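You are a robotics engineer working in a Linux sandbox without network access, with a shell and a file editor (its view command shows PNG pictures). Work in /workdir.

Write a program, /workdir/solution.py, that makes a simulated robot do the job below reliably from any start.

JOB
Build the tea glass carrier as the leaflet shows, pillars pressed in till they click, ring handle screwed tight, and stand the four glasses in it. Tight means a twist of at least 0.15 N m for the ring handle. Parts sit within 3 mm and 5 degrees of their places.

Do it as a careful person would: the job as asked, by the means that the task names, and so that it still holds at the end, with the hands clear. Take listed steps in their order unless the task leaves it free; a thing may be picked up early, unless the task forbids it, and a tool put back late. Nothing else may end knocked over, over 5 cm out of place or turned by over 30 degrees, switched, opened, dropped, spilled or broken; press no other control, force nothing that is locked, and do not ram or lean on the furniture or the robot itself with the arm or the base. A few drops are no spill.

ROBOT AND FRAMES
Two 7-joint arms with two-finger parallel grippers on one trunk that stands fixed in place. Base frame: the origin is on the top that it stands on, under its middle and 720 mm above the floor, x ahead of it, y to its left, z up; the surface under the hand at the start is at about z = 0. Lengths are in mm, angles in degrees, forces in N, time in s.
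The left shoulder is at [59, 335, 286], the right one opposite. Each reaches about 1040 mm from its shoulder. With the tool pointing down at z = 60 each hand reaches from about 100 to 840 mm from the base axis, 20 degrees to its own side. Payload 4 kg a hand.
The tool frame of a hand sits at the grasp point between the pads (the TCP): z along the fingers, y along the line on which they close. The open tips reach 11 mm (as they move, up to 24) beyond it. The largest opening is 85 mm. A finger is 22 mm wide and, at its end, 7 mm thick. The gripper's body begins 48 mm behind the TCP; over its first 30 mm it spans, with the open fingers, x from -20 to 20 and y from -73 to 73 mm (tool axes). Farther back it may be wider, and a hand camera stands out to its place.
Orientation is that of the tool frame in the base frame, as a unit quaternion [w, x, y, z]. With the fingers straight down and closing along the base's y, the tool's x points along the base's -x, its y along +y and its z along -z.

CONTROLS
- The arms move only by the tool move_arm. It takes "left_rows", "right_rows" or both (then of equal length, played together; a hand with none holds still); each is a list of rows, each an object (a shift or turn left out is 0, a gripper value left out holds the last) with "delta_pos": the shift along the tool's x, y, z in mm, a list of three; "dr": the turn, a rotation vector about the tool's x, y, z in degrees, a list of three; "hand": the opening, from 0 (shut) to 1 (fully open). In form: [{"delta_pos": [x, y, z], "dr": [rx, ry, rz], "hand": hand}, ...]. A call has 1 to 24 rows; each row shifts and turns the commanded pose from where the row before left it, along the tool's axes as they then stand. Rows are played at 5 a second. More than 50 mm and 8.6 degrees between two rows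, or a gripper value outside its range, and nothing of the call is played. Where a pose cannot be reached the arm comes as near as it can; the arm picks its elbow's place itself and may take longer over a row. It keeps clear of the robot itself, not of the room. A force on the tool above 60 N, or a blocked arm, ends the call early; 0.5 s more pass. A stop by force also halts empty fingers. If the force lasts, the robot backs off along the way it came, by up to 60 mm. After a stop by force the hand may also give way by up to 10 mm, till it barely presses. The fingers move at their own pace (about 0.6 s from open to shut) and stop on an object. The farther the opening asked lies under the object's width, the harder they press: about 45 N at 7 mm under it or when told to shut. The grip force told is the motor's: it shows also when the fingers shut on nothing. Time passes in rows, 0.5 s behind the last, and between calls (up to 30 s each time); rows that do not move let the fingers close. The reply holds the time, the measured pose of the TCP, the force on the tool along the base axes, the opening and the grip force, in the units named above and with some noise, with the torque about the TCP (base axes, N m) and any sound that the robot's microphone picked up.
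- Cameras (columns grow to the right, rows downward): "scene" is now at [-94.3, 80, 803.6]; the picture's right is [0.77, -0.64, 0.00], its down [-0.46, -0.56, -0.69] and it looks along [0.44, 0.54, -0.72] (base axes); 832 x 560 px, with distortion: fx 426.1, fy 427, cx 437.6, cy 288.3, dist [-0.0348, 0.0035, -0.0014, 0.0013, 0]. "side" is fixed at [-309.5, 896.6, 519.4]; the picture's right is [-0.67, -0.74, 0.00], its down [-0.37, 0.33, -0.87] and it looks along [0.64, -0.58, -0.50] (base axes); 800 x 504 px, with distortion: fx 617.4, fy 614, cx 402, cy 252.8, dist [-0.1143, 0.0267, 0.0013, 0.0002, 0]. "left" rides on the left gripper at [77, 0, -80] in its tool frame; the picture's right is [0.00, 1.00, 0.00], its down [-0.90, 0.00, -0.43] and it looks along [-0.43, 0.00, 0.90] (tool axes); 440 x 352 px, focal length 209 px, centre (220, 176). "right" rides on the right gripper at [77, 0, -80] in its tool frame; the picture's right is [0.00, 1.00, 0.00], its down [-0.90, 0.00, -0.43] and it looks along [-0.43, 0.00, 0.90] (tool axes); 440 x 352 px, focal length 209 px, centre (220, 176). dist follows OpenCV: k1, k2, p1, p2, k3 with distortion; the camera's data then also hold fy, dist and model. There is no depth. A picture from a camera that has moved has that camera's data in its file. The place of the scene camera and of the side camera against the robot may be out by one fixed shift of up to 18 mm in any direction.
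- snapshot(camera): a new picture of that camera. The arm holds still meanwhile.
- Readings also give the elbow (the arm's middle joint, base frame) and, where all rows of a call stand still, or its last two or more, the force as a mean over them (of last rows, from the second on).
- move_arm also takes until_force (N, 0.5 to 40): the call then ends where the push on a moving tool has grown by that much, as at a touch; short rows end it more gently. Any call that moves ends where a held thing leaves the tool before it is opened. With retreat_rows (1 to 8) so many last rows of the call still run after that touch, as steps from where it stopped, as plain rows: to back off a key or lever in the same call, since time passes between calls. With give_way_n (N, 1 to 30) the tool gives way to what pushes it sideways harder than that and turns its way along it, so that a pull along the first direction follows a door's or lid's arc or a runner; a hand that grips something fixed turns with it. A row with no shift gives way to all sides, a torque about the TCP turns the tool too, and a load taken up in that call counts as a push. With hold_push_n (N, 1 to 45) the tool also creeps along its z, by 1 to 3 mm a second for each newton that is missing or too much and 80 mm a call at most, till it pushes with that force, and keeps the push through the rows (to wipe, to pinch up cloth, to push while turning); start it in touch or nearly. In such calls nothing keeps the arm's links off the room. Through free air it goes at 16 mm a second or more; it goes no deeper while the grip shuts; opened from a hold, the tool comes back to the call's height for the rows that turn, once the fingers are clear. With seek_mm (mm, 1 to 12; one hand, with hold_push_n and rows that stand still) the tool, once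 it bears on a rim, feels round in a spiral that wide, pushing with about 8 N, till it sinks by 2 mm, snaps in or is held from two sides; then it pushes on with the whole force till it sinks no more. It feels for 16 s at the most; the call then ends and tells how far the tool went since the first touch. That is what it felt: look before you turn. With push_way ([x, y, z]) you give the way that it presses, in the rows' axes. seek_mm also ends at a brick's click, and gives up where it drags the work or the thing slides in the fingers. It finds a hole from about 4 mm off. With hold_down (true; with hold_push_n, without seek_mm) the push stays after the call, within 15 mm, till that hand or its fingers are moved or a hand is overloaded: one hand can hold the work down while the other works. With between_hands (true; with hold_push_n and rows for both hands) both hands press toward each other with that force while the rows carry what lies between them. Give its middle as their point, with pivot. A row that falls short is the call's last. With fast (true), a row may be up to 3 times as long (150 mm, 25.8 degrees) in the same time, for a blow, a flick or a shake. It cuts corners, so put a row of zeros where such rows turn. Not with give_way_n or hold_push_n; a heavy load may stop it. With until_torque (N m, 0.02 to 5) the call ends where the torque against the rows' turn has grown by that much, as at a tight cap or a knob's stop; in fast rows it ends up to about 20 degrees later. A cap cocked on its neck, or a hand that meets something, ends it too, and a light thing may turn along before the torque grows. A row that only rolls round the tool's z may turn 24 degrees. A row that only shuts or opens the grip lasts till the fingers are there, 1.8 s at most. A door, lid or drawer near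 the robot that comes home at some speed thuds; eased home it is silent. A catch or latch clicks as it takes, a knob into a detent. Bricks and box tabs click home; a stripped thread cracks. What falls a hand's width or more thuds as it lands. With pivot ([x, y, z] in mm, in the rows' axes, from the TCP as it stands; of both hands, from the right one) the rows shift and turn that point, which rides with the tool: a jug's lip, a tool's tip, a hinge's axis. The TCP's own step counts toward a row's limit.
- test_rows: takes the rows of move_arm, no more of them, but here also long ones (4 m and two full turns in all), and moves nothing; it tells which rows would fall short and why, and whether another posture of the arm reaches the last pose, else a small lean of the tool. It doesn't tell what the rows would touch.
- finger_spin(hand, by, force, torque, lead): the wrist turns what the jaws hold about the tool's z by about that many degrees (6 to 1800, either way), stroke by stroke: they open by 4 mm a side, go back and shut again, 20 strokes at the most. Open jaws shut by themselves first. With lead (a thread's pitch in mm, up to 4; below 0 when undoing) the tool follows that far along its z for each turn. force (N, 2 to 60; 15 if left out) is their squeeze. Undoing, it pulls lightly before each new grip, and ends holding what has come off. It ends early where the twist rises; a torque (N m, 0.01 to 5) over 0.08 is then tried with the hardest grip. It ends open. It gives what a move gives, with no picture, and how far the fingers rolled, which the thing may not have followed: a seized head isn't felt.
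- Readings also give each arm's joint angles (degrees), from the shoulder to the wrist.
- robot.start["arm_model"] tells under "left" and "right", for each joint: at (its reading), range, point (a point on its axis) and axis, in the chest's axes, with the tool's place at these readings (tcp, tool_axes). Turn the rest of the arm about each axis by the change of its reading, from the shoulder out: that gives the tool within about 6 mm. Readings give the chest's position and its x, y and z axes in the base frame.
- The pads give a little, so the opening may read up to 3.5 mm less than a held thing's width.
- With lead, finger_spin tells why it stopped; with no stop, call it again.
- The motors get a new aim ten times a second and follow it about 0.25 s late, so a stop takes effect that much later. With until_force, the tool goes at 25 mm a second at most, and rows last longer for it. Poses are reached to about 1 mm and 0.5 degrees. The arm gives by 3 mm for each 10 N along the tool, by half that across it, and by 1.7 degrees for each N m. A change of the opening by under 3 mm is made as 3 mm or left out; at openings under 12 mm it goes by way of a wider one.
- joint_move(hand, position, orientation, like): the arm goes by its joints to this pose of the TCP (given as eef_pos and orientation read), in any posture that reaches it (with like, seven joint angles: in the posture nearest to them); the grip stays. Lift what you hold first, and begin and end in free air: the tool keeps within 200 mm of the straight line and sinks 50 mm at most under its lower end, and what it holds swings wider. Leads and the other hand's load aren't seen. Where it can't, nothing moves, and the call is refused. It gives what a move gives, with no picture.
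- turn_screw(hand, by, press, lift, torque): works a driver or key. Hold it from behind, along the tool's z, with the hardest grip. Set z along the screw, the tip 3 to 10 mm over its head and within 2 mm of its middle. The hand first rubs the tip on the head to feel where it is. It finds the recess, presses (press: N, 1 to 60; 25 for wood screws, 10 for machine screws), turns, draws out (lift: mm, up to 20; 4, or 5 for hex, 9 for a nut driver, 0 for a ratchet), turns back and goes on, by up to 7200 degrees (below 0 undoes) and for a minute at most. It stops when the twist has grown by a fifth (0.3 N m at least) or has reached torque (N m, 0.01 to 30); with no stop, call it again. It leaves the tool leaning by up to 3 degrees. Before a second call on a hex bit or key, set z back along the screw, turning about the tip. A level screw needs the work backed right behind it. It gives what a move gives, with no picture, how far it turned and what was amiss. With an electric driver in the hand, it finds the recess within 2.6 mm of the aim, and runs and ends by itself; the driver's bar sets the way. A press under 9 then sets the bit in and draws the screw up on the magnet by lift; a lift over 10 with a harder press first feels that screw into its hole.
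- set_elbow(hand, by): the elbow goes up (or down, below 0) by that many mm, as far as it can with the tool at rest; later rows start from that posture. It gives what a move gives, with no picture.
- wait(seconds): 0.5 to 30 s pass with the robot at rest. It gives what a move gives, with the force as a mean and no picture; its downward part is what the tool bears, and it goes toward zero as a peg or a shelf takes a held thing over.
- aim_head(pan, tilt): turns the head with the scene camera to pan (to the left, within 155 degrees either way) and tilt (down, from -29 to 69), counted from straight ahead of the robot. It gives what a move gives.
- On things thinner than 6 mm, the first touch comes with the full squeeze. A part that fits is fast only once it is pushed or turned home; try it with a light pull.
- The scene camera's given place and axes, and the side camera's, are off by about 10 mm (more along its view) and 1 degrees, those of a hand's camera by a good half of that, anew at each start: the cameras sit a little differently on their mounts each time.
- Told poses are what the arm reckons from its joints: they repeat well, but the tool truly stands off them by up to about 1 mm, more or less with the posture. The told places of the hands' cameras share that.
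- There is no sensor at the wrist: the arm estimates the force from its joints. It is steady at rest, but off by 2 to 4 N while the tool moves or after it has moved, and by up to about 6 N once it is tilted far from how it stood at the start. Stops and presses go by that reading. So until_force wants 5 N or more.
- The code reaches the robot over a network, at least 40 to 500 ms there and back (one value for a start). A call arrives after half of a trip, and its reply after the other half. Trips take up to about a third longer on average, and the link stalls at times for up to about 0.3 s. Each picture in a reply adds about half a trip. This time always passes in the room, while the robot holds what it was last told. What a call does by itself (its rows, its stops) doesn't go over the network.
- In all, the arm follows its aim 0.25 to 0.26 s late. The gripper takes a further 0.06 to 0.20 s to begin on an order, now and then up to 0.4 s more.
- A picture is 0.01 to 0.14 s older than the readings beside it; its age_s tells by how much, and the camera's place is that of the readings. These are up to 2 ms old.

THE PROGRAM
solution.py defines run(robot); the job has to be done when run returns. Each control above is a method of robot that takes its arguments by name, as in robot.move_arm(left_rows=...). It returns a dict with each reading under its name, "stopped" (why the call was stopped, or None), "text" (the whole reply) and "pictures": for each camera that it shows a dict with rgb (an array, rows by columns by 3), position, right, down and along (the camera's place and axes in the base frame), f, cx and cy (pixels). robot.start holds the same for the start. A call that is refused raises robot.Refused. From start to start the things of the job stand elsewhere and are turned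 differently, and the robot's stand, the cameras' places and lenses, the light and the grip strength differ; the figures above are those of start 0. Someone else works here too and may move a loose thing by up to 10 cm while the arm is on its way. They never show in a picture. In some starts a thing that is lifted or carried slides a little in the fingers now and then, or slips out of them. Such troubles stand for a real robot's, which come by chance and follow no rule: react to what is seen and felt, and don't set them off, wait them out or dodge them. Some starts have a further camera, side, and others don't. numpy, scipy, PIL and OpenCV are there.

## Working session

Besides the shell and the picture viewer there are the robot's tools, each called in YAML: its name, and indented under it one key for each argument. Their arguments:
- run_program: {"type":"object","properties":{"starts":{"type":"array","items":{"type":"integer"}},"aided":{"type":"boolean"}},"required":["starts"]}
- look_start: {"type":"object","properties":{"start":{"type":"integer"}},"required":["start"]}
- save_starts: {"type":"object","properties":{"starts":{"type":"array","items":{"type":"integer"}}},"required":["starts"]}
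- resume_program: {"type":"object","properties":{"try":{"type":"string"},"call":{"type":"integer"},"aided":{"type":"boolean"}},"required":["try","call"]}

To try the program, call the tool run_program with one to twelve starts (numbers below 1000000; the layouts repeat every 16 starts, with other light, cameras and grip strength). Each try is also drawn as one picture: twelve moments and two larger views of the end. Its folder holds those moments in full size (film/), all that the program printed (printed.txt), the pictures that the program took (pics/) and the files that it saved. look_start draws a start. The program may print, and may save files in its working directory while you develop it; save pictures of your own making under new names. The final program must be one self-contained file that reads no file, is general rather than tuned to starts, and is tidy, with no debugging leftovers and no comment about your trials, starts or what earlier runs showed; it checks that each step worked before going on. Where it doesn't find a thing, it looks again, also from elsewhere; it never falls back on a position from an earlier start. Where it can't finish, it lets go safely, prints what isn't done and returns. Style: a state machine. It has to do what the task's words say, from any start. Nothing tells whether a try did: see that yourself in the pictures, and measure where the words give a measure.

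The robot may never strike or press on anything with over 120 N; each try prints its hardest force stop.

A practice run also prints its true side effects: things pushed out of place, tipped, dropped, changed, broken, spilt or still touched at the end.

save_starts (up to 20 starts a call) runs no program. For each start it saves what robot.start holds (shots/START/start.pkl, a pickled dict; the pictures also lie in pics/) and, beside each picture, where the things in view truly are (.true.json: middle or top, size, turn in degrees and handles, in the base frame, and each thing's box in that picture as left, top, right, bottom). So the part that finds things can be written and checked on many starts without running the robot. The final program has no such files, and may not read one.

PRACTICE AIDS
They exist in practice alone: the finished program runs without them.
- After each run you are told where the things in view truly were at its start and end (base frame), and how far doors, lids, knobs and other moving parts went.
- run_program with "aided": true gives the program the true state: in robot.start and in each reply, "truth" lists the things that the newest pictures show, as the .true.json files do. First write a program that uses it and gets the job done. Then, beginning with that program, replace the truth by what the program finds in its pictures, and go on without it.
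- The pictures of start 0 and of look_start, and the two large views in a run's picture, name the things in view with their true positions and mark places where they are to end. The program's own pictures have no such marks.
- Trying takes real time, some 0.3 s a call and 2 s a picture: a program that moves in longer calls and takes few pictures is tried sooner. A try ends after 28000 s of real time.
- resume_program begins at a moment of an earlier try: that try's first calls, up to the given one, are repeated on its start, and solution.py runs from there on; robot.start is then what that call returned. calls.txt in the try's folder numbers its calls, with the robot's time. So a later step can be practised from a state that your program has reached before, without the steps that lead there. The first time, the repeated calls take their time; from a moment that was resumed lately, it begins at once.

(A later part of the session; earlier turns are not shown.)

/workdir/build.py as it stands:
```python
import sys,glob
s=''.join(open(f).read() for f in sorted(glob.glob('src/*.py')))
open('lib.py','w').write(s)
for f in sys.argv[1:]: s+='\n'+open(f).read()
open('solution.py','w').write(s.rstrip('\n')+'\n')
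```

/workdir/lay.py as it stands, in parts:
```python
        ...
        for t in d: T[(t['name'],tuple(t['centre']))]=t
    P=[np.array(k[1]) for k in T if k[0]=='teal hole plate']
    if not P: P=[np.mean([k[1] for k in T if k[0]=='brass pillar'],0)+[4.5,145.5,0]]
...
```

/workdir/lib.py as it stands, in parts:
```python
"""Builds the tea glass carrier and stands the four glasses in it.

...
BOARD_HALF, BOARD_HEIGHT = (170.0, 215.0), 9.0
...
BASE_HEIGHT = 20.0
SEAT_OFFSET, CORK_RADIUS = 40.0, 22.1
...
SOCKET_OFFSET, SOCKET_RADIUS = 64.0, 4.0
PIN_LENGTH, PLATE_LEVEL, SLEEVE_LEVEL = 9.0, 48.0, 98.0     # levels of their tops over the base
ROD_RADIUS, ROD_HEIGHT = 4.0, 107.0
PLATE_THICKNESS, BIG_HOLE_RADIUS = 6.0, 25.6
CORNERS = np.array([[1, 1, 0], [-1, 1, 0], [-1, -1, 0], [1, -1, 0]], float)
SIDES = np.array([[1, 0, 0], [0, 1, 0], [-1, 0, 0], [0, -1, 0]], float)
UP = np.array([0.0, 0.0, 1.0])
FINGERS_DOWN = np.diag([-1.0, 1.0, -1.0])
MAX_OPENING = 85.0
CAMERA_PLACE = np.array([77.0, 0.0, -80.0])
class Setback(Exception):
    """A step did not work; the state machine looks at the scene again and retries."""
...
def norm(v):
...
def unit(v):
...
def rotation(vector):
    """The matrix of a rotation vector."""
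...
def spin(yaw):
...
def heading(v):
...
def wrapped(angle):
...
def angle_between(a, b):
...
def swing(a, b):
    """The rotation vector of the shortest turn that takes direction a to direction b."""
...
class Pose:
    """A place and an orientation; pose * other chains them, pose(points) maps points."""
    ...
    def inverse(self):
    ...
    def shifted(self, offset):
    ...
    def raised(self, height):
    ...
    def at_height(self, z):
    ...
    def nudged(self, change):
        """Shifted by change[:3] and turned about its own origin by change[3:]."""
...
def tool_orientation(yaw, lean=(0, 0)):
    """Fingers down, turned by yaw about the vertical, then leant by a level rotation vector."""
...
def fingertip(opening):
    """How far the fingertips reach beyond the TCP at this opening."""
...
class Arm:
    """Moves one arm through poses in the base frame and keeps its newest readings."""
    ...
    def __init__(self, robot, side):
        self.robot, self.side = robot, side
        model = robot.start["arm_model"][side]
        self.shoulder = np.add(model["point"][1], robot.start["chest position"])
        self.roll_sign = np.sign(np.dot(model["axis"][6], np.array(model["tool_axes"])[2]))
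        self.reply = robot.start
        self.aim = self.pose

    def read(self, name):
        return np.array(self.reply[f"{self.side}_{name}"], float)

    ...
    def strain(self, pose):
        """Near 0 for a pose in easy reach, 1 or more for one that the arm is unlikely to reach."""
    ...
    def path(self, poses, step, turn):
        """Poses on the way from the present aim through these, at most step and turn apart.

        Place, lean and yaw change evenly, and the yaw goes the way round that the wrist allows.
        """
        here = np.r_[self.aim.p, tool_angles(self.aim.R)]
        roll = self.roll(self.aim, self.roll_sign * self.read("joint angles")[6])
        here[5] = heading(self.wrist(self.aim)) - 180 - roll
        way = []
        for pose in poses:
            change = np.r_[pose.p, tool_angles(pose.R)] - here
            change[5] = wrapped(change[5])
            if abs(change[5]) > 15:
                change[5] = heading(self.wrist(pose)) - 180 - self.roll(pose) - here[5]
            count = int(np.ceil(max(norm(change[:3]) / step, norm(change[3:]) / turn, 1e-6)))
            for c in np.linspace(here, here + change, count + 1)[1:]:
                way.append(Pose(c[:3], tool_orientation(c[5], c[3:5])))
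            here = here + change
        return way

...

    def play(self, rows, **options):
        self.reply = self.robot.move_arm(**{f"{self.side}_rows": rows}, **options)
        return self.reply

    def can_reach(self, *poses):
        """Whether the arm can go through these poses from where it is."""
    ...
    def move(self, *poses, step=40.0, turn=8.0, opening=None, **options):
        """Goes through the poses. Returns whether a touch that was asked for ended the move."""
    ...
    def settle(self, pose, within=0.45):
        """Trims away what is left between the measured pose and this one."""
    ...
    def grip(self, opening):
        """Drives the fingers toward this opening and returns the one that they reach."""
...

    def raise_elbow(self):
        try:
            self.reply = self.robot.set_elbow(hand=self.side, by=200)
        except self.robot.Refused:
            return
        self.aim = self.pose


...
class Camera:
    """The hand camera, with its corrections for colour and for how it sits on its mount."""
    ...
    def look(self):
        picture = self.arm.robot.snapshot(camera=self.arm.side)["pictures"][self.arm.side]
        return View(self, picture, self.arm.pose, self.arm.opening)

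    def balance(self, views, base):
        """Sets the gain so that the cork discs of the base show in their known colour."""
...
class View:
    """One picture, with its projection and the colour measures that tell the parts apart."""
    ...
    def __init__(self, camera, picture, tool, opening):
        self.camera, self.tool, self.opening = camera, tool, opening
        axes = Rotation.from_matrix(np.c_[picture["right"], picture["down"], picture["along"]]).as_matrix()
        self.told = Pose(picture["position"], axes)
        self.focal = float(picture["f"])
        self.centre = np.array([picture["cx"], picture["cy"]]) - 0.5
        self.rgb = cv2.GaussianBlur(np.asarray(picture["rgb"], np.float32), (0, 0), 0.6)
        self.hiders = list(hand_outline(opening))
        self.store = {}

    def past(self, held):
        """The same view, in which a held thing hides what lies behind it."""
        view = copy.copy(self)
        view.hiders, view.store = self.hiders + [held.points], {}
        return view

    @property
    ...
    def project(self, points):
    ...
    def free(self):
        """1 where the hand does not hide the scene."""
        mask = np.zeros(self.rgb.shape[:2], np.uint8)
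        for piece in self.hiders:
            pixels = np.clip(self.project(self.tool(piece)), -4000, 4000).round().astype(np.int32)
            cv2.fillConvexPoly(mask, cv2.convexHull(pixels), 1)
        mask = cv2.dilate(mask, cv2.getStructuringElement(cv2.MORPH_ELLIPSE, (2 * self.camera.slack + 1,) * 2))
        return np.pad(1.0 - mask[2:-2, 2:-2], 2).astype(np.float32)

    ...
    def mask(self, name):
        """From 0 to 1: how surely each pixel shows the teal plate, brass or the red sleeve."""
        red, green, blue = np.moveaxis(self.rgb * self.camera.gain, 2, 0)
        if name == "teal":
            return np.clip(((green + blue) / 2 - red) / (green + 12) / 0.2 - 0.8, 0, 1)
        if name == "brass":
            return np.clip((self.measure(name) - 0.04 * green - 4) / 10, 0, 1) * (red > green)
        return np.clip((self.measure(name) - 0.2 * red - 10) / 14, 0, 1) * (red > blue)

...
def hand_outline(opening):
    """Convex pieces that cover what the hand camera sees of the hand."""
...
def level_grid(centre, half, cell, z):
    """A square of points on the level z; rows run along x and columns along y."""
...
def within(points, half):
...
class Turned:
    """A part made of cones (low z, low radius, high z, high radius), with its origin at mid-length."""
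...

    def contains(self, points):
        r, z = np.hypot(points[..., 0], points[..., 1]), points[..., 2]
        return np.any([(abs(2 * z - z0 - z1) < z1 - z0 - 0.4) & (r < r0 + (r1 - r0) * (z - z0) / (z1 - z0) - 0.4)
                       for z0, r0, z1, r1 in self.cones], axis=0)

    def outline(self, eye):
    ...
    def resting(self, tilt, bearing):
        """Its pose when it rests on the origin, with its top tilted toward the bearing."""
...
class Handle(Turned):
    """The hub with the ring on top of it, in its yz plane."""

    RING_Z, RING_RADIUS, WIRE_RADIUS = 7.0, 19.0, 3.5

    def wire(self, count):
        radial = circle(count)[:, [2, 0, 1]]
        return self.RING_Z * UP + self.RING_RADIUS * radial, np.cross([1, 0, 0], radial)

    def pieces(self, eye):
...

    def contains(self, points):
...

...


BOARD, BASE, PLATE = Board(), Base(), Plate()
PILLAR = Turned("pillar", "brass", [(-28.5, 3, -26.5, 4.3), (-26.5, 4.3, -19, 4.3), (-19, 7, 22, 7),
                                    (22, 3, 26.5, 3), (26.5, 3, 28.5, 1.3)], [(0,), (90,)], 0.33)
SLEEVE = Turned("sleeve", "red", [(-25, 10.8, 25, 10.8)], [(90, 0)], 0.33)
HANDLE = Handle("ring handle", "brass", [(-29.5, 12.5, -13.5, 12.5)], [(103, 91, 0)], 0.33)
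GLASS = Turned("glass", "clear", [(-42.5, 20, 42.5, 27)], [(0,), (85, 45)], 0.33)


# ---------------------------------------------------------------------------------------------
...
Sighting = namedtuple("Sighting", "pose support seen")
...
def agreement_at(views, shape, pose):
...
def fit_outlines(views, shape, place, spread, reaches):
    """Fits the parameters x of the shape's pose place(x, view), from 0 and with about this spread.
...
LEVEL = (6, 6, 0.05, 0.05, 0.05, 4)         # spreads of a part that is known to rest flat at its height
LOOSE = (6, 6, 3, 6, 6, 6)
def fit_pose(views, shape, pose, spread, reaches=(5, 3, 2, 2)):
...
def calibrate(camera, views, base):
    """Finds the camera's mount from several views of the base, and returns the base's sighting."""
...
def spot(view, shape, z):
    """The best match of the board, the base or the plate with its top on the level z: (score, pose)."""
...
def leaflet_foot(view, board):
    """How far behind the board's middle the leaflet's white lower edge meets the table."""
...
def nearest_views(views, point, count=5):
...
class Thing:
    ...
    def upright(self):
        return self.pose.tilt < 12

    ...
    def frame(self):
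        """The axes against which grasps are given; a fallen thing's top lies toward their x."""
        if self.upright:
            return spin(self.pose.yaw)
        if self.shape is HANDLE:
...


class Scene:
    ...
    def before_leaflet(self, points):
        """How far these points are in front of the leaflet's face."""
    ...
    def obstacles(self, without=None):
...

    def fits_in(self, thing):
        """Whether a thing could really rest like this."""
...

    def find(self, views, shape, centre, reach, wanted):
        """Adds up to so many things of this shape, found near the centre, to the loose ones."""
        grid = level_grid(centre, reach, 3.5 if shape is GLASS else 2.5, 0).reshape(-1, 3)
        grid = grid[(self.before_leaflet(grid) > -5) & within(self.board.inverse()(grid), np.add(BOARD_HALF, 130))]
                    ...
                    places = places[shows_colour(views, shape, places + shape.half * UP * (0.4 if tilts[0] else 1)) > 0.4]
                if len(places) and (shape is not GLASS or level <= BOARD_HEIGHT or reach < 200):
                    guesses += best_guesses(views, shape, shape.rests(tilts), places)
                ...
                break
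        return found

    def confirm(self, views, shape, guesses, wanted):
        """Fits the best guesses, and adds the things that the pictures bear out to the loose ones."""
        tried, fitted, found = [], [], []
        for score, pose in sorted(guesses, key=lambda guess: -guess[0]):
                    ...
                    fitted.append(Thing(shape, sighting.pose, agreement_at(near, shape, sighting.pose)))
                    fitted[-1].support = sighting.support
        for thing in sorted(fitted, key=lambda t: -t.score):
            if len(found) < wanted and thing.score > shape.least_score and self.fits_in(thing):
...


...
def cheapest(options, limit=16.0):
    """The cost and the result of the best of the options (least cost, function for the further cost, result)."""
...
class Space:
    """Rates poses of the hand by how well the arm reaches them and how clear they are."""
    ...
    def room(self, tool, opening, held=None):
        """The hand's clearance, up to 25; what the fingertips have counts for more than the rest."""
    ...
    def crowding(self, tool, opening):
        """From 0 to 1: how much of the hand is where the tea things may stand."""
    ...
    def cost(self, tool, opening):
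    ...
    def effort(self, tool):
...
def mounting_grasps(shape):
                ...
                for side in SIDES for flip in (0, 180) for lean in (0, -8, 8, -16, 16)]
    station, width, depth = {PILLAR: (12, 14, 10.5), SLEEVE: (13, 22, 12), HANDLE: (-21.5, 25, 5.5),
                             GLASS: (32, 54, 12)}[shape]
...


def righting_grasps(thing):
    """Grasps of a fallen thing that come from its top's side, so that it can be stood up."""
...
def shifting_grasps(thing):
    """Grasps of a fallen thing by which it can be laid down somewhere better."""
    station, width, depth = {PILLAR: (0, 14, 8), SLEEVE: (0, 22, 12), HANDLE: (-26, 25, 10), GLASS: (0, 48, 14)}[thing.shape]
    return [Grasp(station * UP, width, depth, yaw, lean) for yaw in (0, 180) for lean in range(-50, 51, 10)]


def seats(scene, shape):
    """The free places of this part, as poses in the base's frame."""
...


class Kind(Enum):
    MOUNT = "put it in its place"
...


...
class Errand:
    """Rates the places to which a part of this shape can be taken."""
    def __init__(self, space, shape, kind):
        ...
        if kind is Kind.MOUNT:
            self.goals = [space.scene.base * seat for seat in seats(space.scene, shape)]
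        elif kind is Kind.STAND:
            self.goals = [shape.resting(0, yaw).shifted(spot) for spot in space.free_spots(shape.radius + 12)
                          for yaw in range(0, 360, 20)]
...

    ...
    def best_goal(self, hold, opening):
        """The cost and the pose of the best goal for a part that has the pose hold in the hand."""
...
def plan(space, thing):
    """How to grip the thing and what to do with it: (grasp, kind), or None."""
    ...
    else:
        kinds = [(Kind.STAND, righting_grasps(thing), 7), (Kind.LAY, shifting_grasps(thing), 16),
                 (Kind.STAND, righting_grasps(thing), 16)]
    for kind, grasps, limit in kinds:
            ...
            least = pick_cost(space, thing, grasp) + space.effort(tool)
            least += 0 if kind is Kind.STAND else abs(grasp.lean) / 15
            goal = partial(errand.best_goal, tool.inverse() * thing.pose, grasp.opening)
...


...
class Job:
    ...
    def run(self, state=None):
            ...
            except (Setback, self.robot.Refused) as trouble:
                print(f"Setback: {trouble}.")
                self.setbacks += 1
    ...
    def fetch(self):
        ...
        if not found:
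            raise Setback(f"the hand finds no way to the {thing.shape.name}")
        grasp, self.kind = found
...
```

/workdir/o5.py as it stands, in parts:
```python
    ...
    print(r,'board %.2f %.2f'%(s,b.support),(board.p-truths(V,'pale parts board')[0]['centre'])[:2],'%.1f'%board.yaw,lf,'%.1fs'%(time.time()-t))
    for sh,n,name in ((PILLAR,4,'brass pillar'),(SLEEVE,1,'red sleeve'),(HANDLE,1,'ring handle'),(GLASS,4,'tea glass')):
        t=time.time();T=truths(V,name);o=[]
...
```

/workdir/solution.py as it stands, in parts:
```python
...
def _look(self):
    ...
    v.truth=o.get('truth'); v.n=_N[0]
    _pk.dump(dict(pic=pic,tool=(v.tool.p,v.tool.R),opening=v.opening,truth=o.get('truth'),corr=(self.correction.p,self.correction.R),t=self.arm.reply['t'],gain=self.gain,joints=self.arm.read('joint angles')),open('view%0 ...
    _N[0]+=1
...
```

View /workdir/v/a.png

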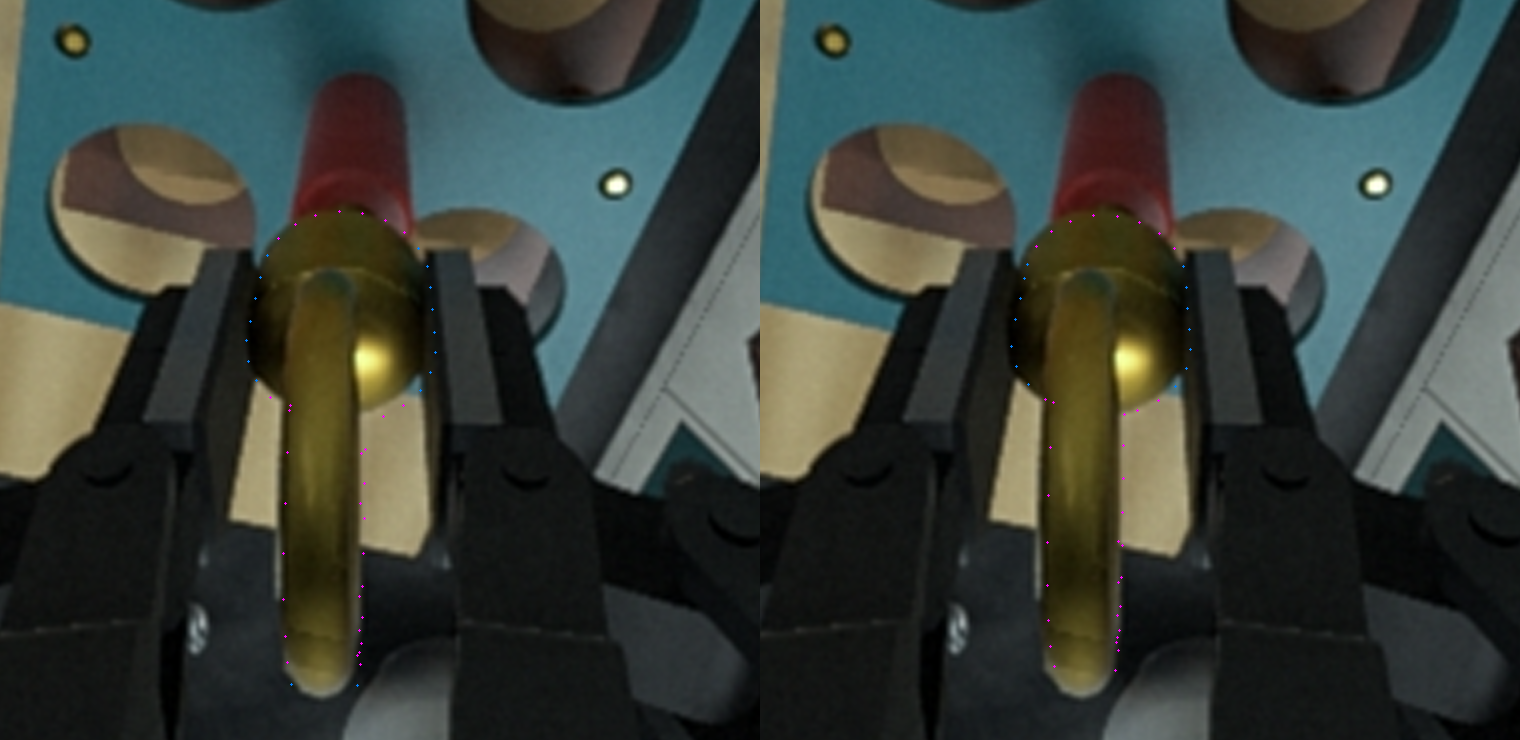

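```bash
cd /workdir && cp -r src src_v1 && python3 - <<'E'
import re
def sub(f,a,b,n=1):
    s=open(f).read();assert a in s,(f,a);open(f,'w').write(s.replace(a,b) if n==0 else s.replace(a,b,n))
f='src/35_shapes.py'
sub(f,'RING_Z, RING_RADIUS, WIRE_RADIUS = 7.0, 19.0, 3.5','RING_Z, RING_RADIUS, WIRE_RADIUS = 6.5, 19.0, 3.3')
sub(f,'[(-25, 10.8, 25, 10.8)]','[(-25, 9, -23, 11), (-23, 11, 23, 11), (23, 11, 25, 9)]')
sub(f,'[(-29.5, 12.5, -13.5, 12.5)]','[(-30, 12.5, -14.7, 12.5)]')
sub(f,'''    def contains(self, points):
        r, z = np.hypot(points[..., 0], points[..., 1]), points[..., 2]
        return np.any([(abs(2 * z - z0 - z1) < z1 - z0 - 0.4) & (r < r0 + (r1 - r0) * (z - z0) / (z1 - z0) - 0.4)
                       for z0, r0, z1, r1 in self.cones], axis=0)
''','''    def contains(self, points, margin=0.4):
        r, z = np.hypot(points[..., 0], points[..., 1]), points[..., 2]
        return np.any([(abs(2 * z - z0 - z1) < z1 - z0 - margin) & (r < np.interp(z, (z0, z1), (r0, r1)) - margin)
                       for z0, r0, z1, r1 in self.cones], axis=0)
''')
sub(f,'''    def contains(self, points):
        off_ring = np.hypot(points[..., 1], points[..., 2] - self.RING_Z) - self.RING_RADIUS
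        return super().contains(points) | (np.hypot(off_ring, points[..., 0]) < self.WIRE_RADIUS - 0.4)
''','''    def contains(self, points, margin=0.4):
        off_ring = np.hypot(points[..., 1], points[..., 2] - self.RING_Z) - self.RING_RADIUS
        return super().contains(points, margin) | (np.hypot(off_ring, points[..., 0]) < self.WIRE_RADIUS - margin)
''')
sub(f,'''GLASS = Turned("glass", "clear", [(-42.5, 20, 42.5, 27)], [(0,), (85, 45)], 0.33)
''','''GLASS = Turned("glass", "clear", [(-42.5, 20, 42.5, 27)], [(0,), (85, 45)], 0.33)
STEPS = [PILLAR] * 4 + [PLATE, SLEEVE, HANDLE] + [GLASS] * 4
''')
f='src/30_camera.py'
sub(f,'''    def past(self, held):
        """The same view, in which a held thing hides what lies behind it."""
        view = copy.copy(self)
        view.hiders, view.store = self.hiders + [held.points], {}
        return view
''','''    def past(self, bodies):
        """The same view, in which these bodies (each a set of points) hide what lies behind them."""
        view = copy.copy(self)
        view.hiders, view.store = self.hiders + bodies, {}
        return view
''')
sub(f,'self.hiders = list(hand_outline(opening))','self.hiders = list(tool(hand_outline(opening)))')
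sub(f,'self.project(self.tool(piece))','self.project(piece)')
f='src/20_arm.py'
sub(f,'''        self.aim = self.pose

    def read(''','''        self.aim = self.pose
        self.clicks = 0

    def read(''')
sub(f,'''**options)
        return self.reply
''','''**options)
        self.clicks += "snap" in self.reply["text"]
        return self.reply
''')
s=open(f).read();i=s.index('    def raise_elbow');open(f,'w').write(s[:i]+'''    def release(self, opening):
        """Opens the fingers; the arm then relaxes, and goes on from where that leaves it."""
        self.grip(opening)
        self.aim = self.pose


''')

f='src/45_search.py'
sub(f,'return self.pose.tilt < 12','return self.pose.tilt < 12 or self.shape is PLATE')
sub(f,'''        if self.upright:
            return spin(self.pose.yaw)''','''        if self.upright:
            return self.pose.R''')
sub(f,"                    fitted[-1].support = sighting.support\n","")
s=open(f).read();i=s.index('    def fits_in');j=s.index('    def find(self')
s=s[:i]+'''    def seats(self, shape, step=15):
        """The free places of this part, as poses in the base's frame."""
        places = {PILLAR: SOCKET_OFFSET * SIDES + (PILLAR.half - PIN_LENGTH) * UP, PLATE: [PLATE_LEVEL * UP],
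                  SLEEVE: [(PLATE_LEVEL + SLEEVE.half) * UP], HANDLE: [(SLEEVE_LEVEL + HANDLE.half) * UP],
                  GLASS: SEAT_OFFSET * CORNERS + GLASS.half * UP}[shape]
        taken = [t.pose.p for t in self.mounted if t.shape is shape]
        return [Pose(p, spin(yaw)) for p in places if all(norm(p - q) > 20 for q in taken)
                for yaw in range(0, 360, max(step, 90) if shape is PLATE else step)]

    def missing(self, shape):
        """How many things of this shape are not accounted for."""
        return STEPS.count(shape) - sum(t.shape is shape for t in self.loose + self.mounted)

    def refit_base(self, views):
        """Measures the carrier's place again, by the plate once that is on; returns whether it is there."""
        mark = next((t for t in self.mounted if t.shape is PLATE), Thing(BASE, Pose()))
        above = [self.base(t.points) for t in self.mounted if t.pose.p[2] > mark.pose.p[2] or t.shape is GLASS]
        sighting = fit_pose([v.past(above) for v in views], mark.shape, self.base * mark.pose, LEVEL, (6, 3, 2))
        print('base', sighting.pose.p, '%.2f sup %.2f n %d' % (sighting.pose.yaw, sighting.support, sighting.seen))  # DEV
        if sighting.support > 0.45:
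            self.base = sighting.pose * mark.pose.inverse()
        return sighting.support > 0.45

    def locate_base(self, view):
        """Finds the carrier, also where it has been moved; returns whether it did."""
        if self.refit_base([view]):
            return True
        known = self.base
        shape, level = (PLATE, PLATE_LEVEL) if any(t.shape is PLATE for t in self.mounted) else (BASE, 0)
        for floor in (BOARD_HEIGHT, 0):
            _, top = spot(view, shape, floor + BASE_HEIGHT + level)
            self.base = Pose(top.p - level * UP, spin(known.yaw + wrapped(4 * (top.yaw - known.yaw)) / 4))
            if self.refit_base([view]):
                return True
        self.base = known
        return False

    def seated(self, views, shape, seats, within_mm=3.0):
        """The part, in the base's frame, if the pictures show it in one of these seats."""
        near = nearest_views(views, self.base(seats[0].p))
        if not near:
            return None
        seat = max(seats, key=lambda seat: agreement_at(near, shape, self.base * seat))
        pose = self.base * seat
        seen = fit_pose(near, shape, pose, (1, 1, within_mm / 2, 1.5, 1.5, 6)).pose
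        print('seated?', shape.name, len(near), seen.p - pose.p, 'tilt %.1f score %.2f' % (seen.tilt, agreement_at(near, shape, seen)))  # DEV
        if agreement_at(near, shape, seen) > 0.22 and norm(seen.p - pose.p) < within_mm and seen.tilt < 5:
            return Thing(shape, Pose(seat.p, spin(seen.yaw - self.base.yaw)))
        return None

    def review(self, views):
        """Strikes off the mounted parts that the pictures do not show; the plate vouches for the pillars."""
        covered = any(t.shape is PLATE for t in self.mounted)
        self.mounted = [t for t in self.mounted
                        if (covered and t.shape is PILLAR) or self.seated(views, t.shape, [t.pose])]

    def fits_in(self, thing):
        """Whether a thing could really rest like this."""
        shape, points = thing.shape, thing.points
        above = points[:, 2] - self.level(points)
        if np.percentile(above, 8) < (-12 if shape is PILLAR and thing.upright else -4) or above.min() > 5:
            return False
        if 15 < thing.pose.tilt < 65 and cdist(points[points[:, 2] > thing.pose.p[2]], self.obstacles()).min() > 12:
            return False
        others = self.things()
        return (self.before_leaflet(points).min() > -7 and
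                sum(shape.contains(thing.pose.inverse()(t.points), 2.5).sum() for t in others) < 12 and
                not any(t.shape is shape and norm(t.pose.p - thing.pose.p) < 1.6 * shape.radius for t in others))

    def find_plate(self, views):
        """Adds the plate to the loose things, however it lies."""
        best = Sighting(None, 0.4, 0)
        for view, z in itertools.product(sorted(views, key=lambda v: -v.mask("teal").sum())[:4:3] + views[:1], (22, 70)):
            guess = spot(view, PLATE, z)[1]
            if len(near := nearest_views(views, guess.p, 8)) > 1 and self.before_leaflet(guess.p) > 30:
                sighting = fit_pose(near, PLATE, guess, (10, 10, 15, 10, 10, 6), (14, 10, 6, 4, 3, 2))
                best = max(best, sighting, key=lambda s: s.support)
        if best.pose:
            flat = Pose(best.pose.p, spin(best.pose.yaw))
            flat = flat.at_height(self.level(flat(PLATE.skin)).max() + PLATE_THICKNESS)
            print('plate', best.pose.p, '%.1f %.2f' % (best.pose.tilt, best.support), flat.p)  # DEV
            self.loose.append(Thing(PLATE, flat if best.pose.tilt < 1.5 and norm(flat.p - best.pose.p) < 2 else best.pose))

    def search(self, views):
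        """Looks in the pictures for all that is not accounted for."""
        if self.missing(PLATE):
            self.find_plate(views)
        for shape in (PILLAR, SLEEVE, HANDLE, GLASS):
            if self.missing(shape):
                self.find(views, shape, self.missing(shape))

'''+s[j:]
s=s.replace('''    def find(self, views, shape, centre, reach, wanted):
        """Adds up to so many things of this shape, found near the centre, to the loose ones."""
        grid = level_grid(centre, reach, 3.5 if shape is GLASS else 2.5, 0).reshape(-1, 3)''','''    def find(self, views, shape, wanted):
        """Adds up to so many things of this shape to the loose ones."""
        grid = level_grid(self.board.p, 340, 3.5 if shape is GLASS else 2.5, 0).reshape(-1, 3)''')
s=s.replace("if len(places) and (shape is not GLASS or level <= BOARD_HEIGHT or reach < 200):","if len(places):")
s=s.replace('''                break
        return found

    def confirm''','''                break

    def confirm''')
open(f,'w').write(s)

f='src/50_plan.py'
s=open(f).read();i=s.index('def seats(');j=s.index('class Kind');s=s[:i]+s[j:]
s=s.replace('seats(space.scene, shape)','space.scene.seats(shape)')
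s=s.replace('''        kinds = [(Kind.STAND, righting_grasps(thing), 7), (Kind.LAY, shifting_grasps(thing), 16),
                 (Kind.STAND, righting_grasps(thing), 16)]''','''        righted = Kind.MOUNT if thing.shape is PILLAR else Kind.STAND
        kinds = [(righted, righting_grasps(thing), 7), (Kind.LAY, shifting_grasps(thing), 16),
                 (righted, righting_grasps(thing), 16)]''')
s=s.replace('least += 0 if kind is Kind.STAND else abs(grasp.lean) / 15','least += abs(grasp.lean) / 15 if thing.upright or kind is Kind.LAY else 0')
s=s.replace('HANDLE: (-21.5, 25, 5.5)','HANDLE: (-22, 26, 5.5)').replace('HANDLE: (-26, 25, 10)','HANDLE: (-26, 26, 10)')
s=s.replace('''        elif kind is Kind.STAND:
            self.goals = [shape.resting(0, yaw)''','''        elif shape is PLATE:
            self.goals = []
        elif kind is Kind.STAND:
            self.goals = [shape.resting(0, yaw)''')
open(f,'w').write(s)
E
cat > src/60_hand.py <<'E'
# ---------------------------------------------------------------------------------------------
# Skills of the working hand
# ---------------------------------------------------------------------------------------------

# How far above its seat a part first meets the carrier, and how far above it may rest once it is in.
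ENTRY = {PILLAR: (PIN_LENGTH, 4.5), PLATE: (ROD_HEIGHT - PLATE_LEVEL + PLATE_THICKNESS, 2.5),
         SLEEVE: (ROD_HEIGHT - PLATE_LEVEL, 4.0), HANDLE: (ROD_HEIGHT - SLEEVE_LEVEL, 6.8), GLASS: (PLATE_LEVEL, 5.0)}
HOLD_DOWN = 22.0                    # the push, in N, that keeps the carrier from turning with the ring handle
TIGHT = 0.45                        # the twist, in N m, that has to be read; the reading may be 0.3 too high


class Hand:
    SIGHT = unit([-0.33, 0, 1])         # in the tool frame: toward the part of the picture above the fingers

    def __init__(self, arm, camera, scene):
        self.arm, self.camera, self.scene = arm, camera, scene
        self.held = None                # a thing with its pose in the tool frame
        self.grasp = None

    def space(self):
        return Space(self.arm, self.scene)

    def holds(self):
        return bool(self.held) and self.arm.read("grip_force") > 8 and self.arm.opening > self.grasp.width - 8

    def travel(self, goal, opening=None):
        """Goes up, over and down to the goal, as low as the things on the way allow."""
        space, here = self.space(), self.arm.aim
        width = max(opening or 0, self.arm.opening)
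        lowest = max(here.p[2], goal.p[2])
        for height in np.arange(lowest, max(lowest + 1, 340), 15):
            way = [here.at_height(height), goal.at_height(height)]
            over = [p for p in self.arm.path(way, 25, 12) if p.p[2] > height - 0.1]
            if all(space.room(p, width, self.held) > 18 and space.crowding(p, width) < 0.02 and
                   self.arm.strain(p) < 1.3 for p in over):
                break
        self.arm.move(way[0], step=30)
        self.arm.move(way[1], goal, step=30 if self.held else 45, opening=opening)

    def look(self):
        """A picture in which what the hand holds counts as hiding the scene."""
        view = self.camera.look()
        return view, view.past([view.tool(self.held.points)] if self.held else [])

    def look_at(self, target, distance, count, taken=()):
        """Takes so many pictures of the target, each from a side that the others do not show."""
        views, space = [], self.space()
        for _ in range(count):
            options = []
            for yaw, side, lean in itertools.product(range(0, 360, 30), (-20, 0, 20), (-30, -15, 0, 15, 30, 45)):
                R = tool_orientation(yaw) @ rotation([side, lean, 0])
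                sight = R @ self.SIGHT
                tool = Pose(target - distance * sight - R @ CAMERA_PLACE, R)
                novelty = min([angle_between(sight, target - v.pose.p) for v in [*taken, *views]] + [40])
                least = (40 - novelty) / 15 + max(0.0, angle_between(sight, -UP) - 22) / 10 + space.effort(tool)
                options.append((least, partial(space.cost, tool, MAX_OPENING), tool))
            for _ in range(4):
                _, tool = cheapest(options)
                if tool and self.arm.can_reach(tool):
                    self.travel(tool, MAX_OPENING)
                    views.append(self.camera.look())
                    break
                options = [option for option in options if option[2] is not tool]
        return views

    def refit(self, thing, views):
        """Measures a loose thing again in these pictures; the newest of them has to show it."""
        shape = thing.shape
        if not views:
            raise Setback(f"the {shape.name} cannot be looked at")
        guesses = [thing.pose] + [thing.pose * Pose(R=FINGERS_DOWN)] * (shape is PILLAR and not thing.upright)
        sighting = max((fit_pose(views, shape, guess, LEVEL if guess.tilt < 1 else LOOSE, (7, 4, 3, 2, 2))
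                        for guess in guesses), key=lambda s: s.support)
        score = agreement_at(views[-1:], shape, sighting.pose)
        print('refit', thing.shape.name, sighting.pose.p, 'd', sighting.pose.p - thing.pose.p, 'tilt %.1f sup %.2f n %d score %.2f' % (sighting.pose.tilt, sighting.support, sighting.seen, score))  # DEV
        if score < 0.7 * shape.least_score:
            raise Setback(f"the {shape.name} is not where it was")
        thing.pose = sighting.pose

    def pick(self, thing, grasp, views):
        """Takes a last look at the thing from above the grasp, grips it and lifts it."""
        arm = self.arm
        rise = thing.points[:, 2].max() + 45 - grasp.tool(thing, self.scene).p[2]
        self.travel(grasp.tool(thing, self.scene).raised(rise + 25), MAX_OPENING)
        self.refit(thing, views + [self.camera.look()])
        tool, self.grasp = grasp.tool(thing, self.scene), grasp
        arm.move(tool.raised(rise), tool.raised(rise - 18), opening=grasp.opening, step=15)
        arm.settle(tool.raised(rise - 18))
        if arm.move(tool, step=5, until_force=9):
            raise Setback(f"the fingers met something on their way to the {thing.shape.name}")
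        arm.settle(tool)
        width = arm.grip(grasp.width - (5 if thing.shape is GLASS else 12))
        print('gripped', width, arm.read('grip_force'), arm.read('wrist_force'), arm.pose.p - tool.p)  # DEV
        if not -4.5 < width - grasp.width < 3 or arm.read("grip_force") < 10:
            raise Setback(f"the fingers did not close on the {thing.shape.name}")
        self.scene.loose.remove(thing)
        hold = arm.pose.inverse() * thing.pose
        if thing.shape is not PLATE:
            hold = hold.nudged(np.r_[0, 0, 0, swing(hold.axis, hold.axis * [1, 0, 1])])
        self.held = Thing(thing.shape, hold.shifted([0, -hold(grasp.station)[1], 0]))
        arm.move(tool.raised(14), step=5)

    def refit_held(self, view):
        """Measures how the held thing sits in the fingers, and returns how far it has moved in them."""
        held = self.held

        def place(x, view):
            return view.tool * held.pose.nudged(x)

        firm = fit_outlines([view], held.shape, place, (0.4, 0.25, 0.3, 0.25, 0.4, 0.25), (3, 2, 2))
        slid = fit_outlines([view], held.shape, place, (4, 0.4, 4, 0.4, 6, 0.4), (12, 8, 5, 3, 2, 2))
        print('held', held.shape.name, held.pose.p, firm[0], '%.2f' % firm[1], slid[0], '%.2f n %d' % slid[1:], self.arm.opening)  # DEV
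        before, held.pose = held.points, held.pose.nudged(slid[0] if slid[1] > firm[1] + 0.12 else firm[0])
        return np.linalg.norm(held.points - before, axis=1).max()

    def tool_for(self, pose):
        """The pose of the hand that puts the held thing at this pose."""
        return pose * self.held.pose.inverse()

    def let_go(self, opening=None):
        self.arm.release(opening or self.grasp.opening - 6)
        self.held = None

    def withdraw(self):
        """Lifts the open hand straight out from among the things."""
        self.arm.move(self.arm.aim.raised(20), step=10)
        self.arm.move(self.arm.aim.raised(55), step=20)

    def lower(self, tool, force=7):
        """Goes down to this pose or to the first touch, and returns how far short of it the hand is."""
        self.arm.move(tool.raised(-2.5), step=4, until_force=force)
        print('lower', self.arm.pose.p - tool.p, self.arm.read('wrist_force'), self.arm.reply['stopped'], self.arm.reply['text'].split('heard')[1:])  # DEV
        return self.arm.pose.p[2] - tool.p[2]

    def set_down(self, pose):
        """Puts the held thing down at this pose, and returns it."""
        shape = self.held.shape
        self.travel(self.tool_for(pose).raised(22))
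        for _ in range(3):
            moved = self.refit_held(self.camera.look())
            self.arm.move(self.tool_for(pose).raised(16))
            if moved < 2:
                break
        if self.lower(self.tool_for(pose).raised(-3)) > 12:
            raise Setback(f"the {shape.name} met something on its way down")
        self.let_go()
        self.withdraw()
        self.scene.loose.append(Thing(shape, pose))
        return self.scene.loose[-1]

    def insert(self, seat):
        """Lines the held part up over its seat, by sight, and lowers it in."""
        shape, arm, scene = self.held.shape, self.arm, self.scene
        entry, slack = ENTRY[shape]

        def tool(height):
            return self.tool_for(scene.base * seat).raised(height)

        self.travel(tool(entry + (20 if shape is GLASS else 45)))
        views = []
        while len(views) < 2 or (moved > 1.2 and len(views) < 5):
            view, beyond = self.look()
            views.append(beyond)
            moved = self.refit_held(view)
            if not scene.refit_base(views):
                raise Setback("the carrier is not where it was")
            if self.space().room(tool(0), self.grasp.opening - 6) < 1:
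                raise Setback(f"the {shape.name} has slid too far in the fingers")
            arm.move(tool(entry + 8), step=12)
        arm.settle(tool(entry + 4), 0.3)
        if self.lower(tool(0)) > slack:
            arm.move(arm.aim.raised(max(0.0, tool(entry + 8).p[2] - arm.aim.p[2])), step=6)
            raise Setback(f"the {shape.name} does not go in")

    def press(self, depths, since):
        """Pushes down in stages until there has been a click since the given count; returns whether so."""
        arm = self.arm
        for depth in depths:
            if arm.clicks == since:
                arm.move(arm.aim.raised(-depth), step=1.5, until_force=32)
                print('press', arm.pose.p, arm.read('wrist_force'), arm.reply['stopped'], arm.reply['text'].split('heard')[1:])  # DEV
        return arm.clicks > since

    def twist(self, angle, push):
        """Turns what the fingers hold to the right while pushing down; returns whether it has come tight."""
        arm, count = self.arm, int(np.ceil(angle / 10))
        reply = arm.play([{}] * 3 + [{"dr": [0, 0, angle / count]}] * count, hold_push_n=push, until_torque=TIGHT)
        print('twist', arm.pose.p, arm.read('wrist_force'), arm.read('moment'), arm.opening, round(arm.roll(arm.pose)), (reply['stopped'] or '')[:50])  # DEV
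        if not reply["stopped"] and arm.read("moment")[2] < 0.7 * TIGHT:
            return False
        arm.play([{}, {}, {"dr": [0, 0, 5]}, {}, {}], hold_push_n=push)
        print('proof', arm.pose.p, arm.read('wrist_force'), arm.read('moment'), arm.opening, round(arm.roll(arm.pose)))  # DEV
        return arm.read("moment")[2] > TIGHT


E
cat > src/70_job.py <<'E'
# ---------------------------------------------------------------------------------------------
# The job, as a state machine: each state is a method that returns the next one
# ---------------------------------------------------------------------------------------------

LOOKOUTS = [(420, 290, 400), (420, 140, 400), (380, 450, 400), (330, 250, 440)]
SURVEY = [(110, -130), (-90, -130), (-150, 150), (-20, 150), (130, 150)]        # in the board's frame
WIDER_SURVEY = [(150, 0), (20, -190), (-200, -100), (-220, 60), (-220, 220), (-60, 240), (120, 230), (0, 0)]
SETBACKS_PER_STEP, SETBACKS_IN_ALL = 9, 30


class Job:
    def __init__(self, robot):
        self.robot = robot
        self.arm = Arm(robot, "left")
        self.camera = Camera(self.arm)
        self.scene = self.hand = None
        self.views = []                 # pictures that still show the scene as it is
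        self.target = None              # the thing being worked on
        self.kind = None
        self.setbacks = self.all_setbacks = self.strokes = 0

    def run(self, state=None):
        state = state or self.make_room
        while state:
            print('==', state.__name__, self.arm.reply['t'])  # DEV
            try:
                state = state()
            except (Setback, self.robot.Refused) as trouble:
                print(f"Setback: {trouble}.")
                self.setbacks += 1
                self.all_setbacks += 1
                spent = self.setbacks > SETBACKS_PER_STEP or self.all_setbacks > SETBACKS_IN_ALL
                state = None if state == self.finish else self.finish if spent else self.recover
        self.report()

    def steps_left(self):
        left = list(STEPS)
        for thing in self.scene.mounted if self.scene else ():
            left.remove(thing.shape)
        return left

    def report(self):
        left = [shape.name for shape in self.steps_left()]
        if left:
            print("Not done: " + ", ".join(f"{left.count(name)} x {name}" for name in dict.fromkeys(left)) + ".")
        else:
            print("The carrier is built and the four glasses stand in it.")

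    # ----- finding things

    def make_room(self):
        other = Arm(self.robot, "right")
        other.move(other.pose.at_height(max(330, other.pose.p[2])), Pose([330, -330, 360], tool_orientation(-60)))
        return self.find_board

    def overview(self):
        arm = self.arm
        lookout = Pose(LOOKOUTS[self.setbacks % len(LOOKOUTS) if not self.scene else 0], tool_orientation(180))
        if self.scene:
            lookout = Pose(self.scene.board([80, 30, 390]), lookout.R)
        arm.move(arm.aim.at_height(max(300, arm.aim.p[2])))
        arm.move(lookout, opening=MAX_OPENING)
        return self.camera.look()

    def find_board(self):
        """Finds the base, sets the camera up on it, and then finds the board and the leaflet."""
        arm, camera = self.arm, Camera(self.arm)
        self.camera = camera
        view = self.overview()
        score, base = spot(view, BASE, BOARD_HEIGHT + BASE_HEIGHT)
        if score < 0.4:
            raise Setback("the base is not in sight")
        self.views = [view]
        bearing = heading(base.p - arm.shoulder)
        for roll, lean in ((-120, 0), (-40, 0), (0, 20), (0, -20), (40, 0), (120, 0)):
            R = tool_orientation(bearing - 180 - roll, spin(bearing)[:2, :2] @ [0, -lean])
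            arm.move(Pose(base.p - 175 * R[:, 2], R))
            self.views.append(camera.look())
        base = calibrate(camera, self.views, base)
        print('calibrated', score, base.pose.p, base.support, camera.correction.p)  # DEV
        if base.support < 0.5:
            raise Setback("the pictures of the base do not agree")
        camera.slack = 3
        camera.balance(self.views, base.pose)
        board = fit_pose([view], BOARD, spot(view, BOARD, BOARD_HEIGHT)[1], LEVEL, (8, 5, 3, 2))
        print('board', board.pose.p, board.pose.yaw, board.support, leaflet_foot(view, board.pose))  # DEV
        if board.support < 0.3 or not within(board.pose.inverse()(base.pose.p), BOARD_HALF):
            raise Setback("the board is not in sight")
        self.scene = Scene(board.pose, leaflet_foot(view, board.pose), base.pose)
        self.hand = Hand(arm, camera, self.scene)
        return self.survey

    def look_at_carrier(self):
        """Finds the carrier again, looks at it from all round, and strikes off what is not in it."""
        scene = self.scene
        self.views = [self.overview()]
        if not scene.locate_base(self.views[0]):
            print("The carrier does not show from above; looking closer.")
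        close = self.hand.look_at(scene.base.p + 50 * UP, 260, 4)
        if not scene.refit_base(close) and not any(scene.locate_base(view) for view in close):
            raise Setback("the carrier is not in sight")
        self.views += close
        scene.review(close)

    def survey(self):
        """Looks over the whole board and finds all the loose parts anew."""
        scene, hand = self.scene, self.hand
        if not self.views:
            self.look_at_carrier()
        if self.steps_left() and (part := self.part_in_seat()):
            self.target = part
            return {PILLAR: self.press, HANDLE: self.tighten}.get(part.shape, self.check)
        for corner in SURVEY:
            self.views += hand.look_at(scene.board([*corner, 25]), 310, 2)
        scene.loose = []
        scene.search(self.views)
        if any(scene.missing(shape) for shape in STEPS):
            for corner in WIDER_SURVEY:
                self.views += hand.look_at(scene.board([*corner, 25]), 240 + 10 * self.setbacks, 2, self.views)
            scene.search(self.views)
        for t in scene.loose: print('  ', t.shape.name, t.pose.p, round(t.pose.tilt), round(t.score, 2))  # DEV
        return self.choose

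    def part_in_seat(self):
        """The part that is next, if it already sits in one of its seats."""
        shape = self.steps_left()[0]
        seats = self.scene.seats(shape, 15 if shape is HANDLE else 360)
        for group in [seats] if shape is HANDLE else ([seat] for seat in seats):
            if part := self.scene.seated(self.views, shape, group, 7.0 if shape is HANDLE else 3.0):
                return part
        return None

    # ----- moving parts

    def choose(self):
        self.views = []
        if not self.steps_left():
            return self.inspect
        shape = self.steps_left()[0]
        things = sorted((t for t in self.scene.loose if t.shape is shape), key=lambda t: (not t.upright, -t.score))
        if not things:
            raise Setback(f"no {shape.name} is in sight")
        self.target = things[self.setbacks // 2 % len(things)]
        return self.fetch

    def fetch(self):
        hand, thing = self.hand, self.target
        views = hand.look_at(thing.pose.p, 200, 1 if thing.pose.tilt < 1 else 3)
        hand.refit(thing, views)
        found = plan(hand.space(), thing)
        if not found:
            raise Setback(f"the hand finds no way to the {thing.shape.name}")
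        grasp, self.kind = found
        print('plan', self.kind.name, grasp)  # DEV
        hand.pick(thing, grasp, views)
        return self.mount if self.kind is Kind.MOUNT else self.put_down

    def goal(self):
        hand = self.hand
        _, goal = Errand(hand.space(), hand.held.shape, self.kind).best_goal(hand.held.pose, hand.grasp.opening)
        print('goal', goal and (goal.p, round(goal.yaw)))  # DEV
        return goal

    def put_down(self):
        """Puts the held part down on a free spot, or else back where it was."""
        self.target = self.hand.set_down(self.goal() or self.target.pose)
        return self.fetch

    def mount(self):
        hand, shape, clicks = self.hand, self.hand.held.shape, self.arm.clicks
        if not (goal := self.goal()):
            raise Setback(f"the hand finds no way to put the {shape.name} in")
        seat = self.scene.base.inverse() * goal
        hand.insert(seat)
        self.target = Thing(shape, seat)
        if shape is HANDLE:
            return self.start_thread
        clicked = shape is not PILLAR or hand.press((8, 6), clicks)
        hand.let_go()
        hand.withdraw()
        return self.check if clicked else self.press

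    def press(self):
        """Presses a pillar home by its shoulder, with the fingers shut round its upper pin."""
        hand, arm, scene = self.hand, self.arm, self.scene
        space = hand.space()
        tools = [Pose(scene.base(self.target.pose([0, 0, 22 + fingertip(6)])), tool_orientation(yaw))
                 for yaw in range(0, 360, 15)]
        tool = min(tools, key=lambda tool: space.cost(tool, 20) + space.effort(tool))
        hand.travel(tool.raised(50), 20)
        arm.move(tool.raised(12))
        arm.settle(tool.raised(12))
        arm.move(tool.raised(3), step=3, until_force=7)
        width = arm.grip(5)
        hand.press((10, 6, 4), arm.clicks)
        high = arm.pose.p[2] - tool.p[2]
        print('pressed', width, high)  # DEV
        arm.release(24)
        hand.withdraw()
        if high > 1.5:
            raise Setback("the pillar does not go home")
        return self.check

    def start_thread(self):
        """Gives the ring handle, still held by its hub, its first turn on the rod."""
        hand, arm = self.hand, self.arm
        hand.twist(np.clip(90 - arm.roll(arm.pose), 90, 210), 6)
        self.target.pose.R = spin((arm.pose * hand.held.pose).yaw - self.scene.base.yaw)
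        self.strokes = 0
        hand.let_go(64)
        return self.tighten

    def tighten(self):
        """Gives the ring handle up to half a turn, holding the ring by its flat sides."""
        hand, arm, scene, ring = self.hand, self.arm, self.scene, self.target

        def tool():
            middle = scene.base * ring.pose.raised(max(0.0, 4 - 0.6 * self.strokes))
            poses = [Pose(middle([0, 0, 13]), tool_orientation(middle.yaw + turn)) for turn in (90, 270)]
            return min(poses, key=lambda pose: abs(arm.roll(pose) + 45))

        if norm((arm.aim.p - tool().p)[:2]) > 6:
            hand.travel(tool().raised(60), 64)
        else:
            arm.move(arm.aim.at_height(tool().p[2]), step=10)
        arm.move(tool(), step=12, turn=22, opening=64)
        if not scene.refit_base([self.camera.look().past([scene.base(ring.points)])]):
            raise Setback("the carrier is not where it was")
        arm.settle(tool())
        if not 3 < arm.grip(0) < 11 or self.strokes > 20:
            arm.release(64)
            raise Setback("the ring handle does not sit on its thread")
        before = arm.pose
        tight = hand.twist(90 - arm.roll(before), HOLD_DOWN)
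        ring.pose.R = spin(ring.pose.yaw + arm.pose.yaw - before.yaw)
        self.strokes += 1
        arm.release(64)
        if not tight:
            return self.tighten
        hand.withdraw()
        return self.check

    # ----- checking

    def check(self):
        """Makes sure by sight that the part just put in sits in its place."""
        scene, part = self.scene, self.target
        middle = scene.base(part.pose.p)
        views = self.hand.look_at(middle + 10 * UP, 200, 1)
        scene.mounted.append(part)
        if not scene.refit_base(views) or not scene.seated(views, part.shape, [part.pose]):
            self.views = []
            return self.survey
        self.setbacks = 0
        return self.survey if self.views else self.choose

    def inspect(self):
        self.look_at_carrier()
        if self.steps_left():
            raise Setback(f"the {self.steps_left()[0].name} is not in its place")
        return self.finish

    def recover(self):
        """Tries again with what the hand still holds; else frees the hand and looks at everything anew."""
        hand, arm = self.hand, self.arm
        self.views = []
        arm.play([{}] * 4)
        arm.aim = arm.pose
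        if not hand:
            return self.find_board
        if not hand.holds():
            hand.let_go(max(arm.opening, hand.grasp.opening if hand.grasp else 0))
            hand.withdraw()
            return self.survey
        arm.move(arm.aim.raised(40), step=10)
        view, beyond = hand.look()
        hand.refit_held(view)
        if self.kind is Kind.MOUNT and self.scene.locate_base(beyond) and self.setbacks % 3 and self.goal():
            return self.mount
        self.kind = Kind.LAY if hand.held.shape is PILLAR or self.kind is Kind.LAY else Kind.STAND
        return self.put_down

    def finish(self):
        """Sets down what the hand may still hold, and takes the hand clear."""
        hand, arm = self.hand, self.arm
        arm.aim = arm.pose
        if hand and hand.holds():
            self.kind = Kind.LAY if hand.held.shape is PILLAR else Kind.STAND
            try:
                self.put_down()
            except (Setback, self.robot.Refused):
                arm.move(arm.aim.at_height(0), step=5, until_force=7)
        arm.release(max(arm.opening, hand.grasp.opening if hand and hand.grasp else 0))
        arm.move(arm.aim.at_height(max(320, arm.aim.p[2])))
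        return None


def run(robot):
    Job(robot).run()
E
cat > devlib.py <<'E'
# ---- dev hooks
import pickle as _pk
np.set_printoptions(precision=2,suppress=True,linewidth=200)
_N=[0]; _LAST={}
import builtins as _b
def print(*a,**k):
    with open('log.txt','a') as f: _b.print(*a,file=f,**k)
_TN={'pillar':'brass pillar','plate':'teal hole plate','sleeve':'red sleeve','ring handle':'ring handle','glass':'tea glass'}
def _look(self):
    o=self.arm.robot.snapshot(camera=self.arm.side)
    pic=o["pictures"][self.arm.side]
    v=View(self,pic,self.arm.pose,self.arm.opening)
    v.truth=o.get('truth'); v.n=_N[0]
    h=_LAST.get('hand');h=h and h.held
    _pk.dump(dict(pic=pic,tool=(v.tool.p,v.tool.R),opening=v.opening,truth=o.get('truth'),corr=(self.correction.p,self.correction.R),t=self.arm.reply['t'],gain=self.gain,joints=self.arm.read('joint angles'),held=h and (h.shape.name,h.pose.p,h.pose.R)),open('view%03d.pkl'%_N[0],'wb'))
    _N[0]+=1
    return v
Camera.look=_look
def _err(view,shape,pose):
    T=[t for t in view.truth or [] if t['name']==_TN[shape.name]]
    if not T: return ''
    t=min(T,key=lambda t:norm(t['centre']-pose.p))
    return 'v%d true-est %s tilt %s/%.1f'%(view.n,np.round(t['centre']-pose.p,1),t.get('tilt'),pose.tilt)
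_rh=Hand.refit_held
def _rh2(self,view):
    _LAST['hand']=self;r=_rh(self,view);print('     ',_err(view,self.held.shape,view.tool*self.held.pose),'moved %.1f'%r);return r
Hand.refit_held=_rh2
_rf=Hand.refit
def _rf2(self,thing,views):
    _LAST['hand']=self
    try: _rf(self,thing,views)
    finally: views and print('     ',_err(views[-1],thing.shape,thing.pose))
Hand.refit=_rf2
_pl=Arm.play
def _pl2(self,rows,**o):
    r=_pl(self,rows,**o)
    if 'heard' in r['text'] and 'snap' not in r['text']: print('HEARD',r['t'],r['text'].split('heard')[1][:80])
    return r
Arm.play=_pl2
_choose=Job.choose
def _dump(self):
    P=lambda p:(p.p.tolist(),p.R.tolist());sc=self.scene
    d=dict(t=self.arm.reply['t'],corr=P(self.camera.correction),gain=self.camera.gain.tolist(),board=P(sc.board),leaflet=sc.leaflet,base=P(sc.base),
           loose=[(t.shape.name,P(t.pose)) for t in sc.loose],mounted=[(t.shape.name,P(t.pose)) for t in sc.mounted],model=self.robot.start.get('arm_model'))
    open('state%02d%s.txt'%(len(sc.mounted),'_%d'%self.all_setbacks if self.setbacks else ''),'w').write(repr(d))
    return _choose(self)
_dump.__name__='choose';Job.choose=_dump
E
python3 build.py && python3 -m pyflakes lib.py 2>/dev/null; python3 mkresume.py 011_start20 6
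```

```text
call 204
```

```bash
cd /workdir && python3 - <<'E'
f='src/70_job.py';s=open(f).read()
a='''            self.views = []
            return self.survey
        self.setbacks = 0'''
assert a in s
s=s.replace(a,'''            raise Setback(f"the {part.shape.name} does not show in its place")
        self.setbacks = 0''');open(f,'w').write(s)
E
python3 mkresume.py 011_start20 6
```

```text
call 204
```

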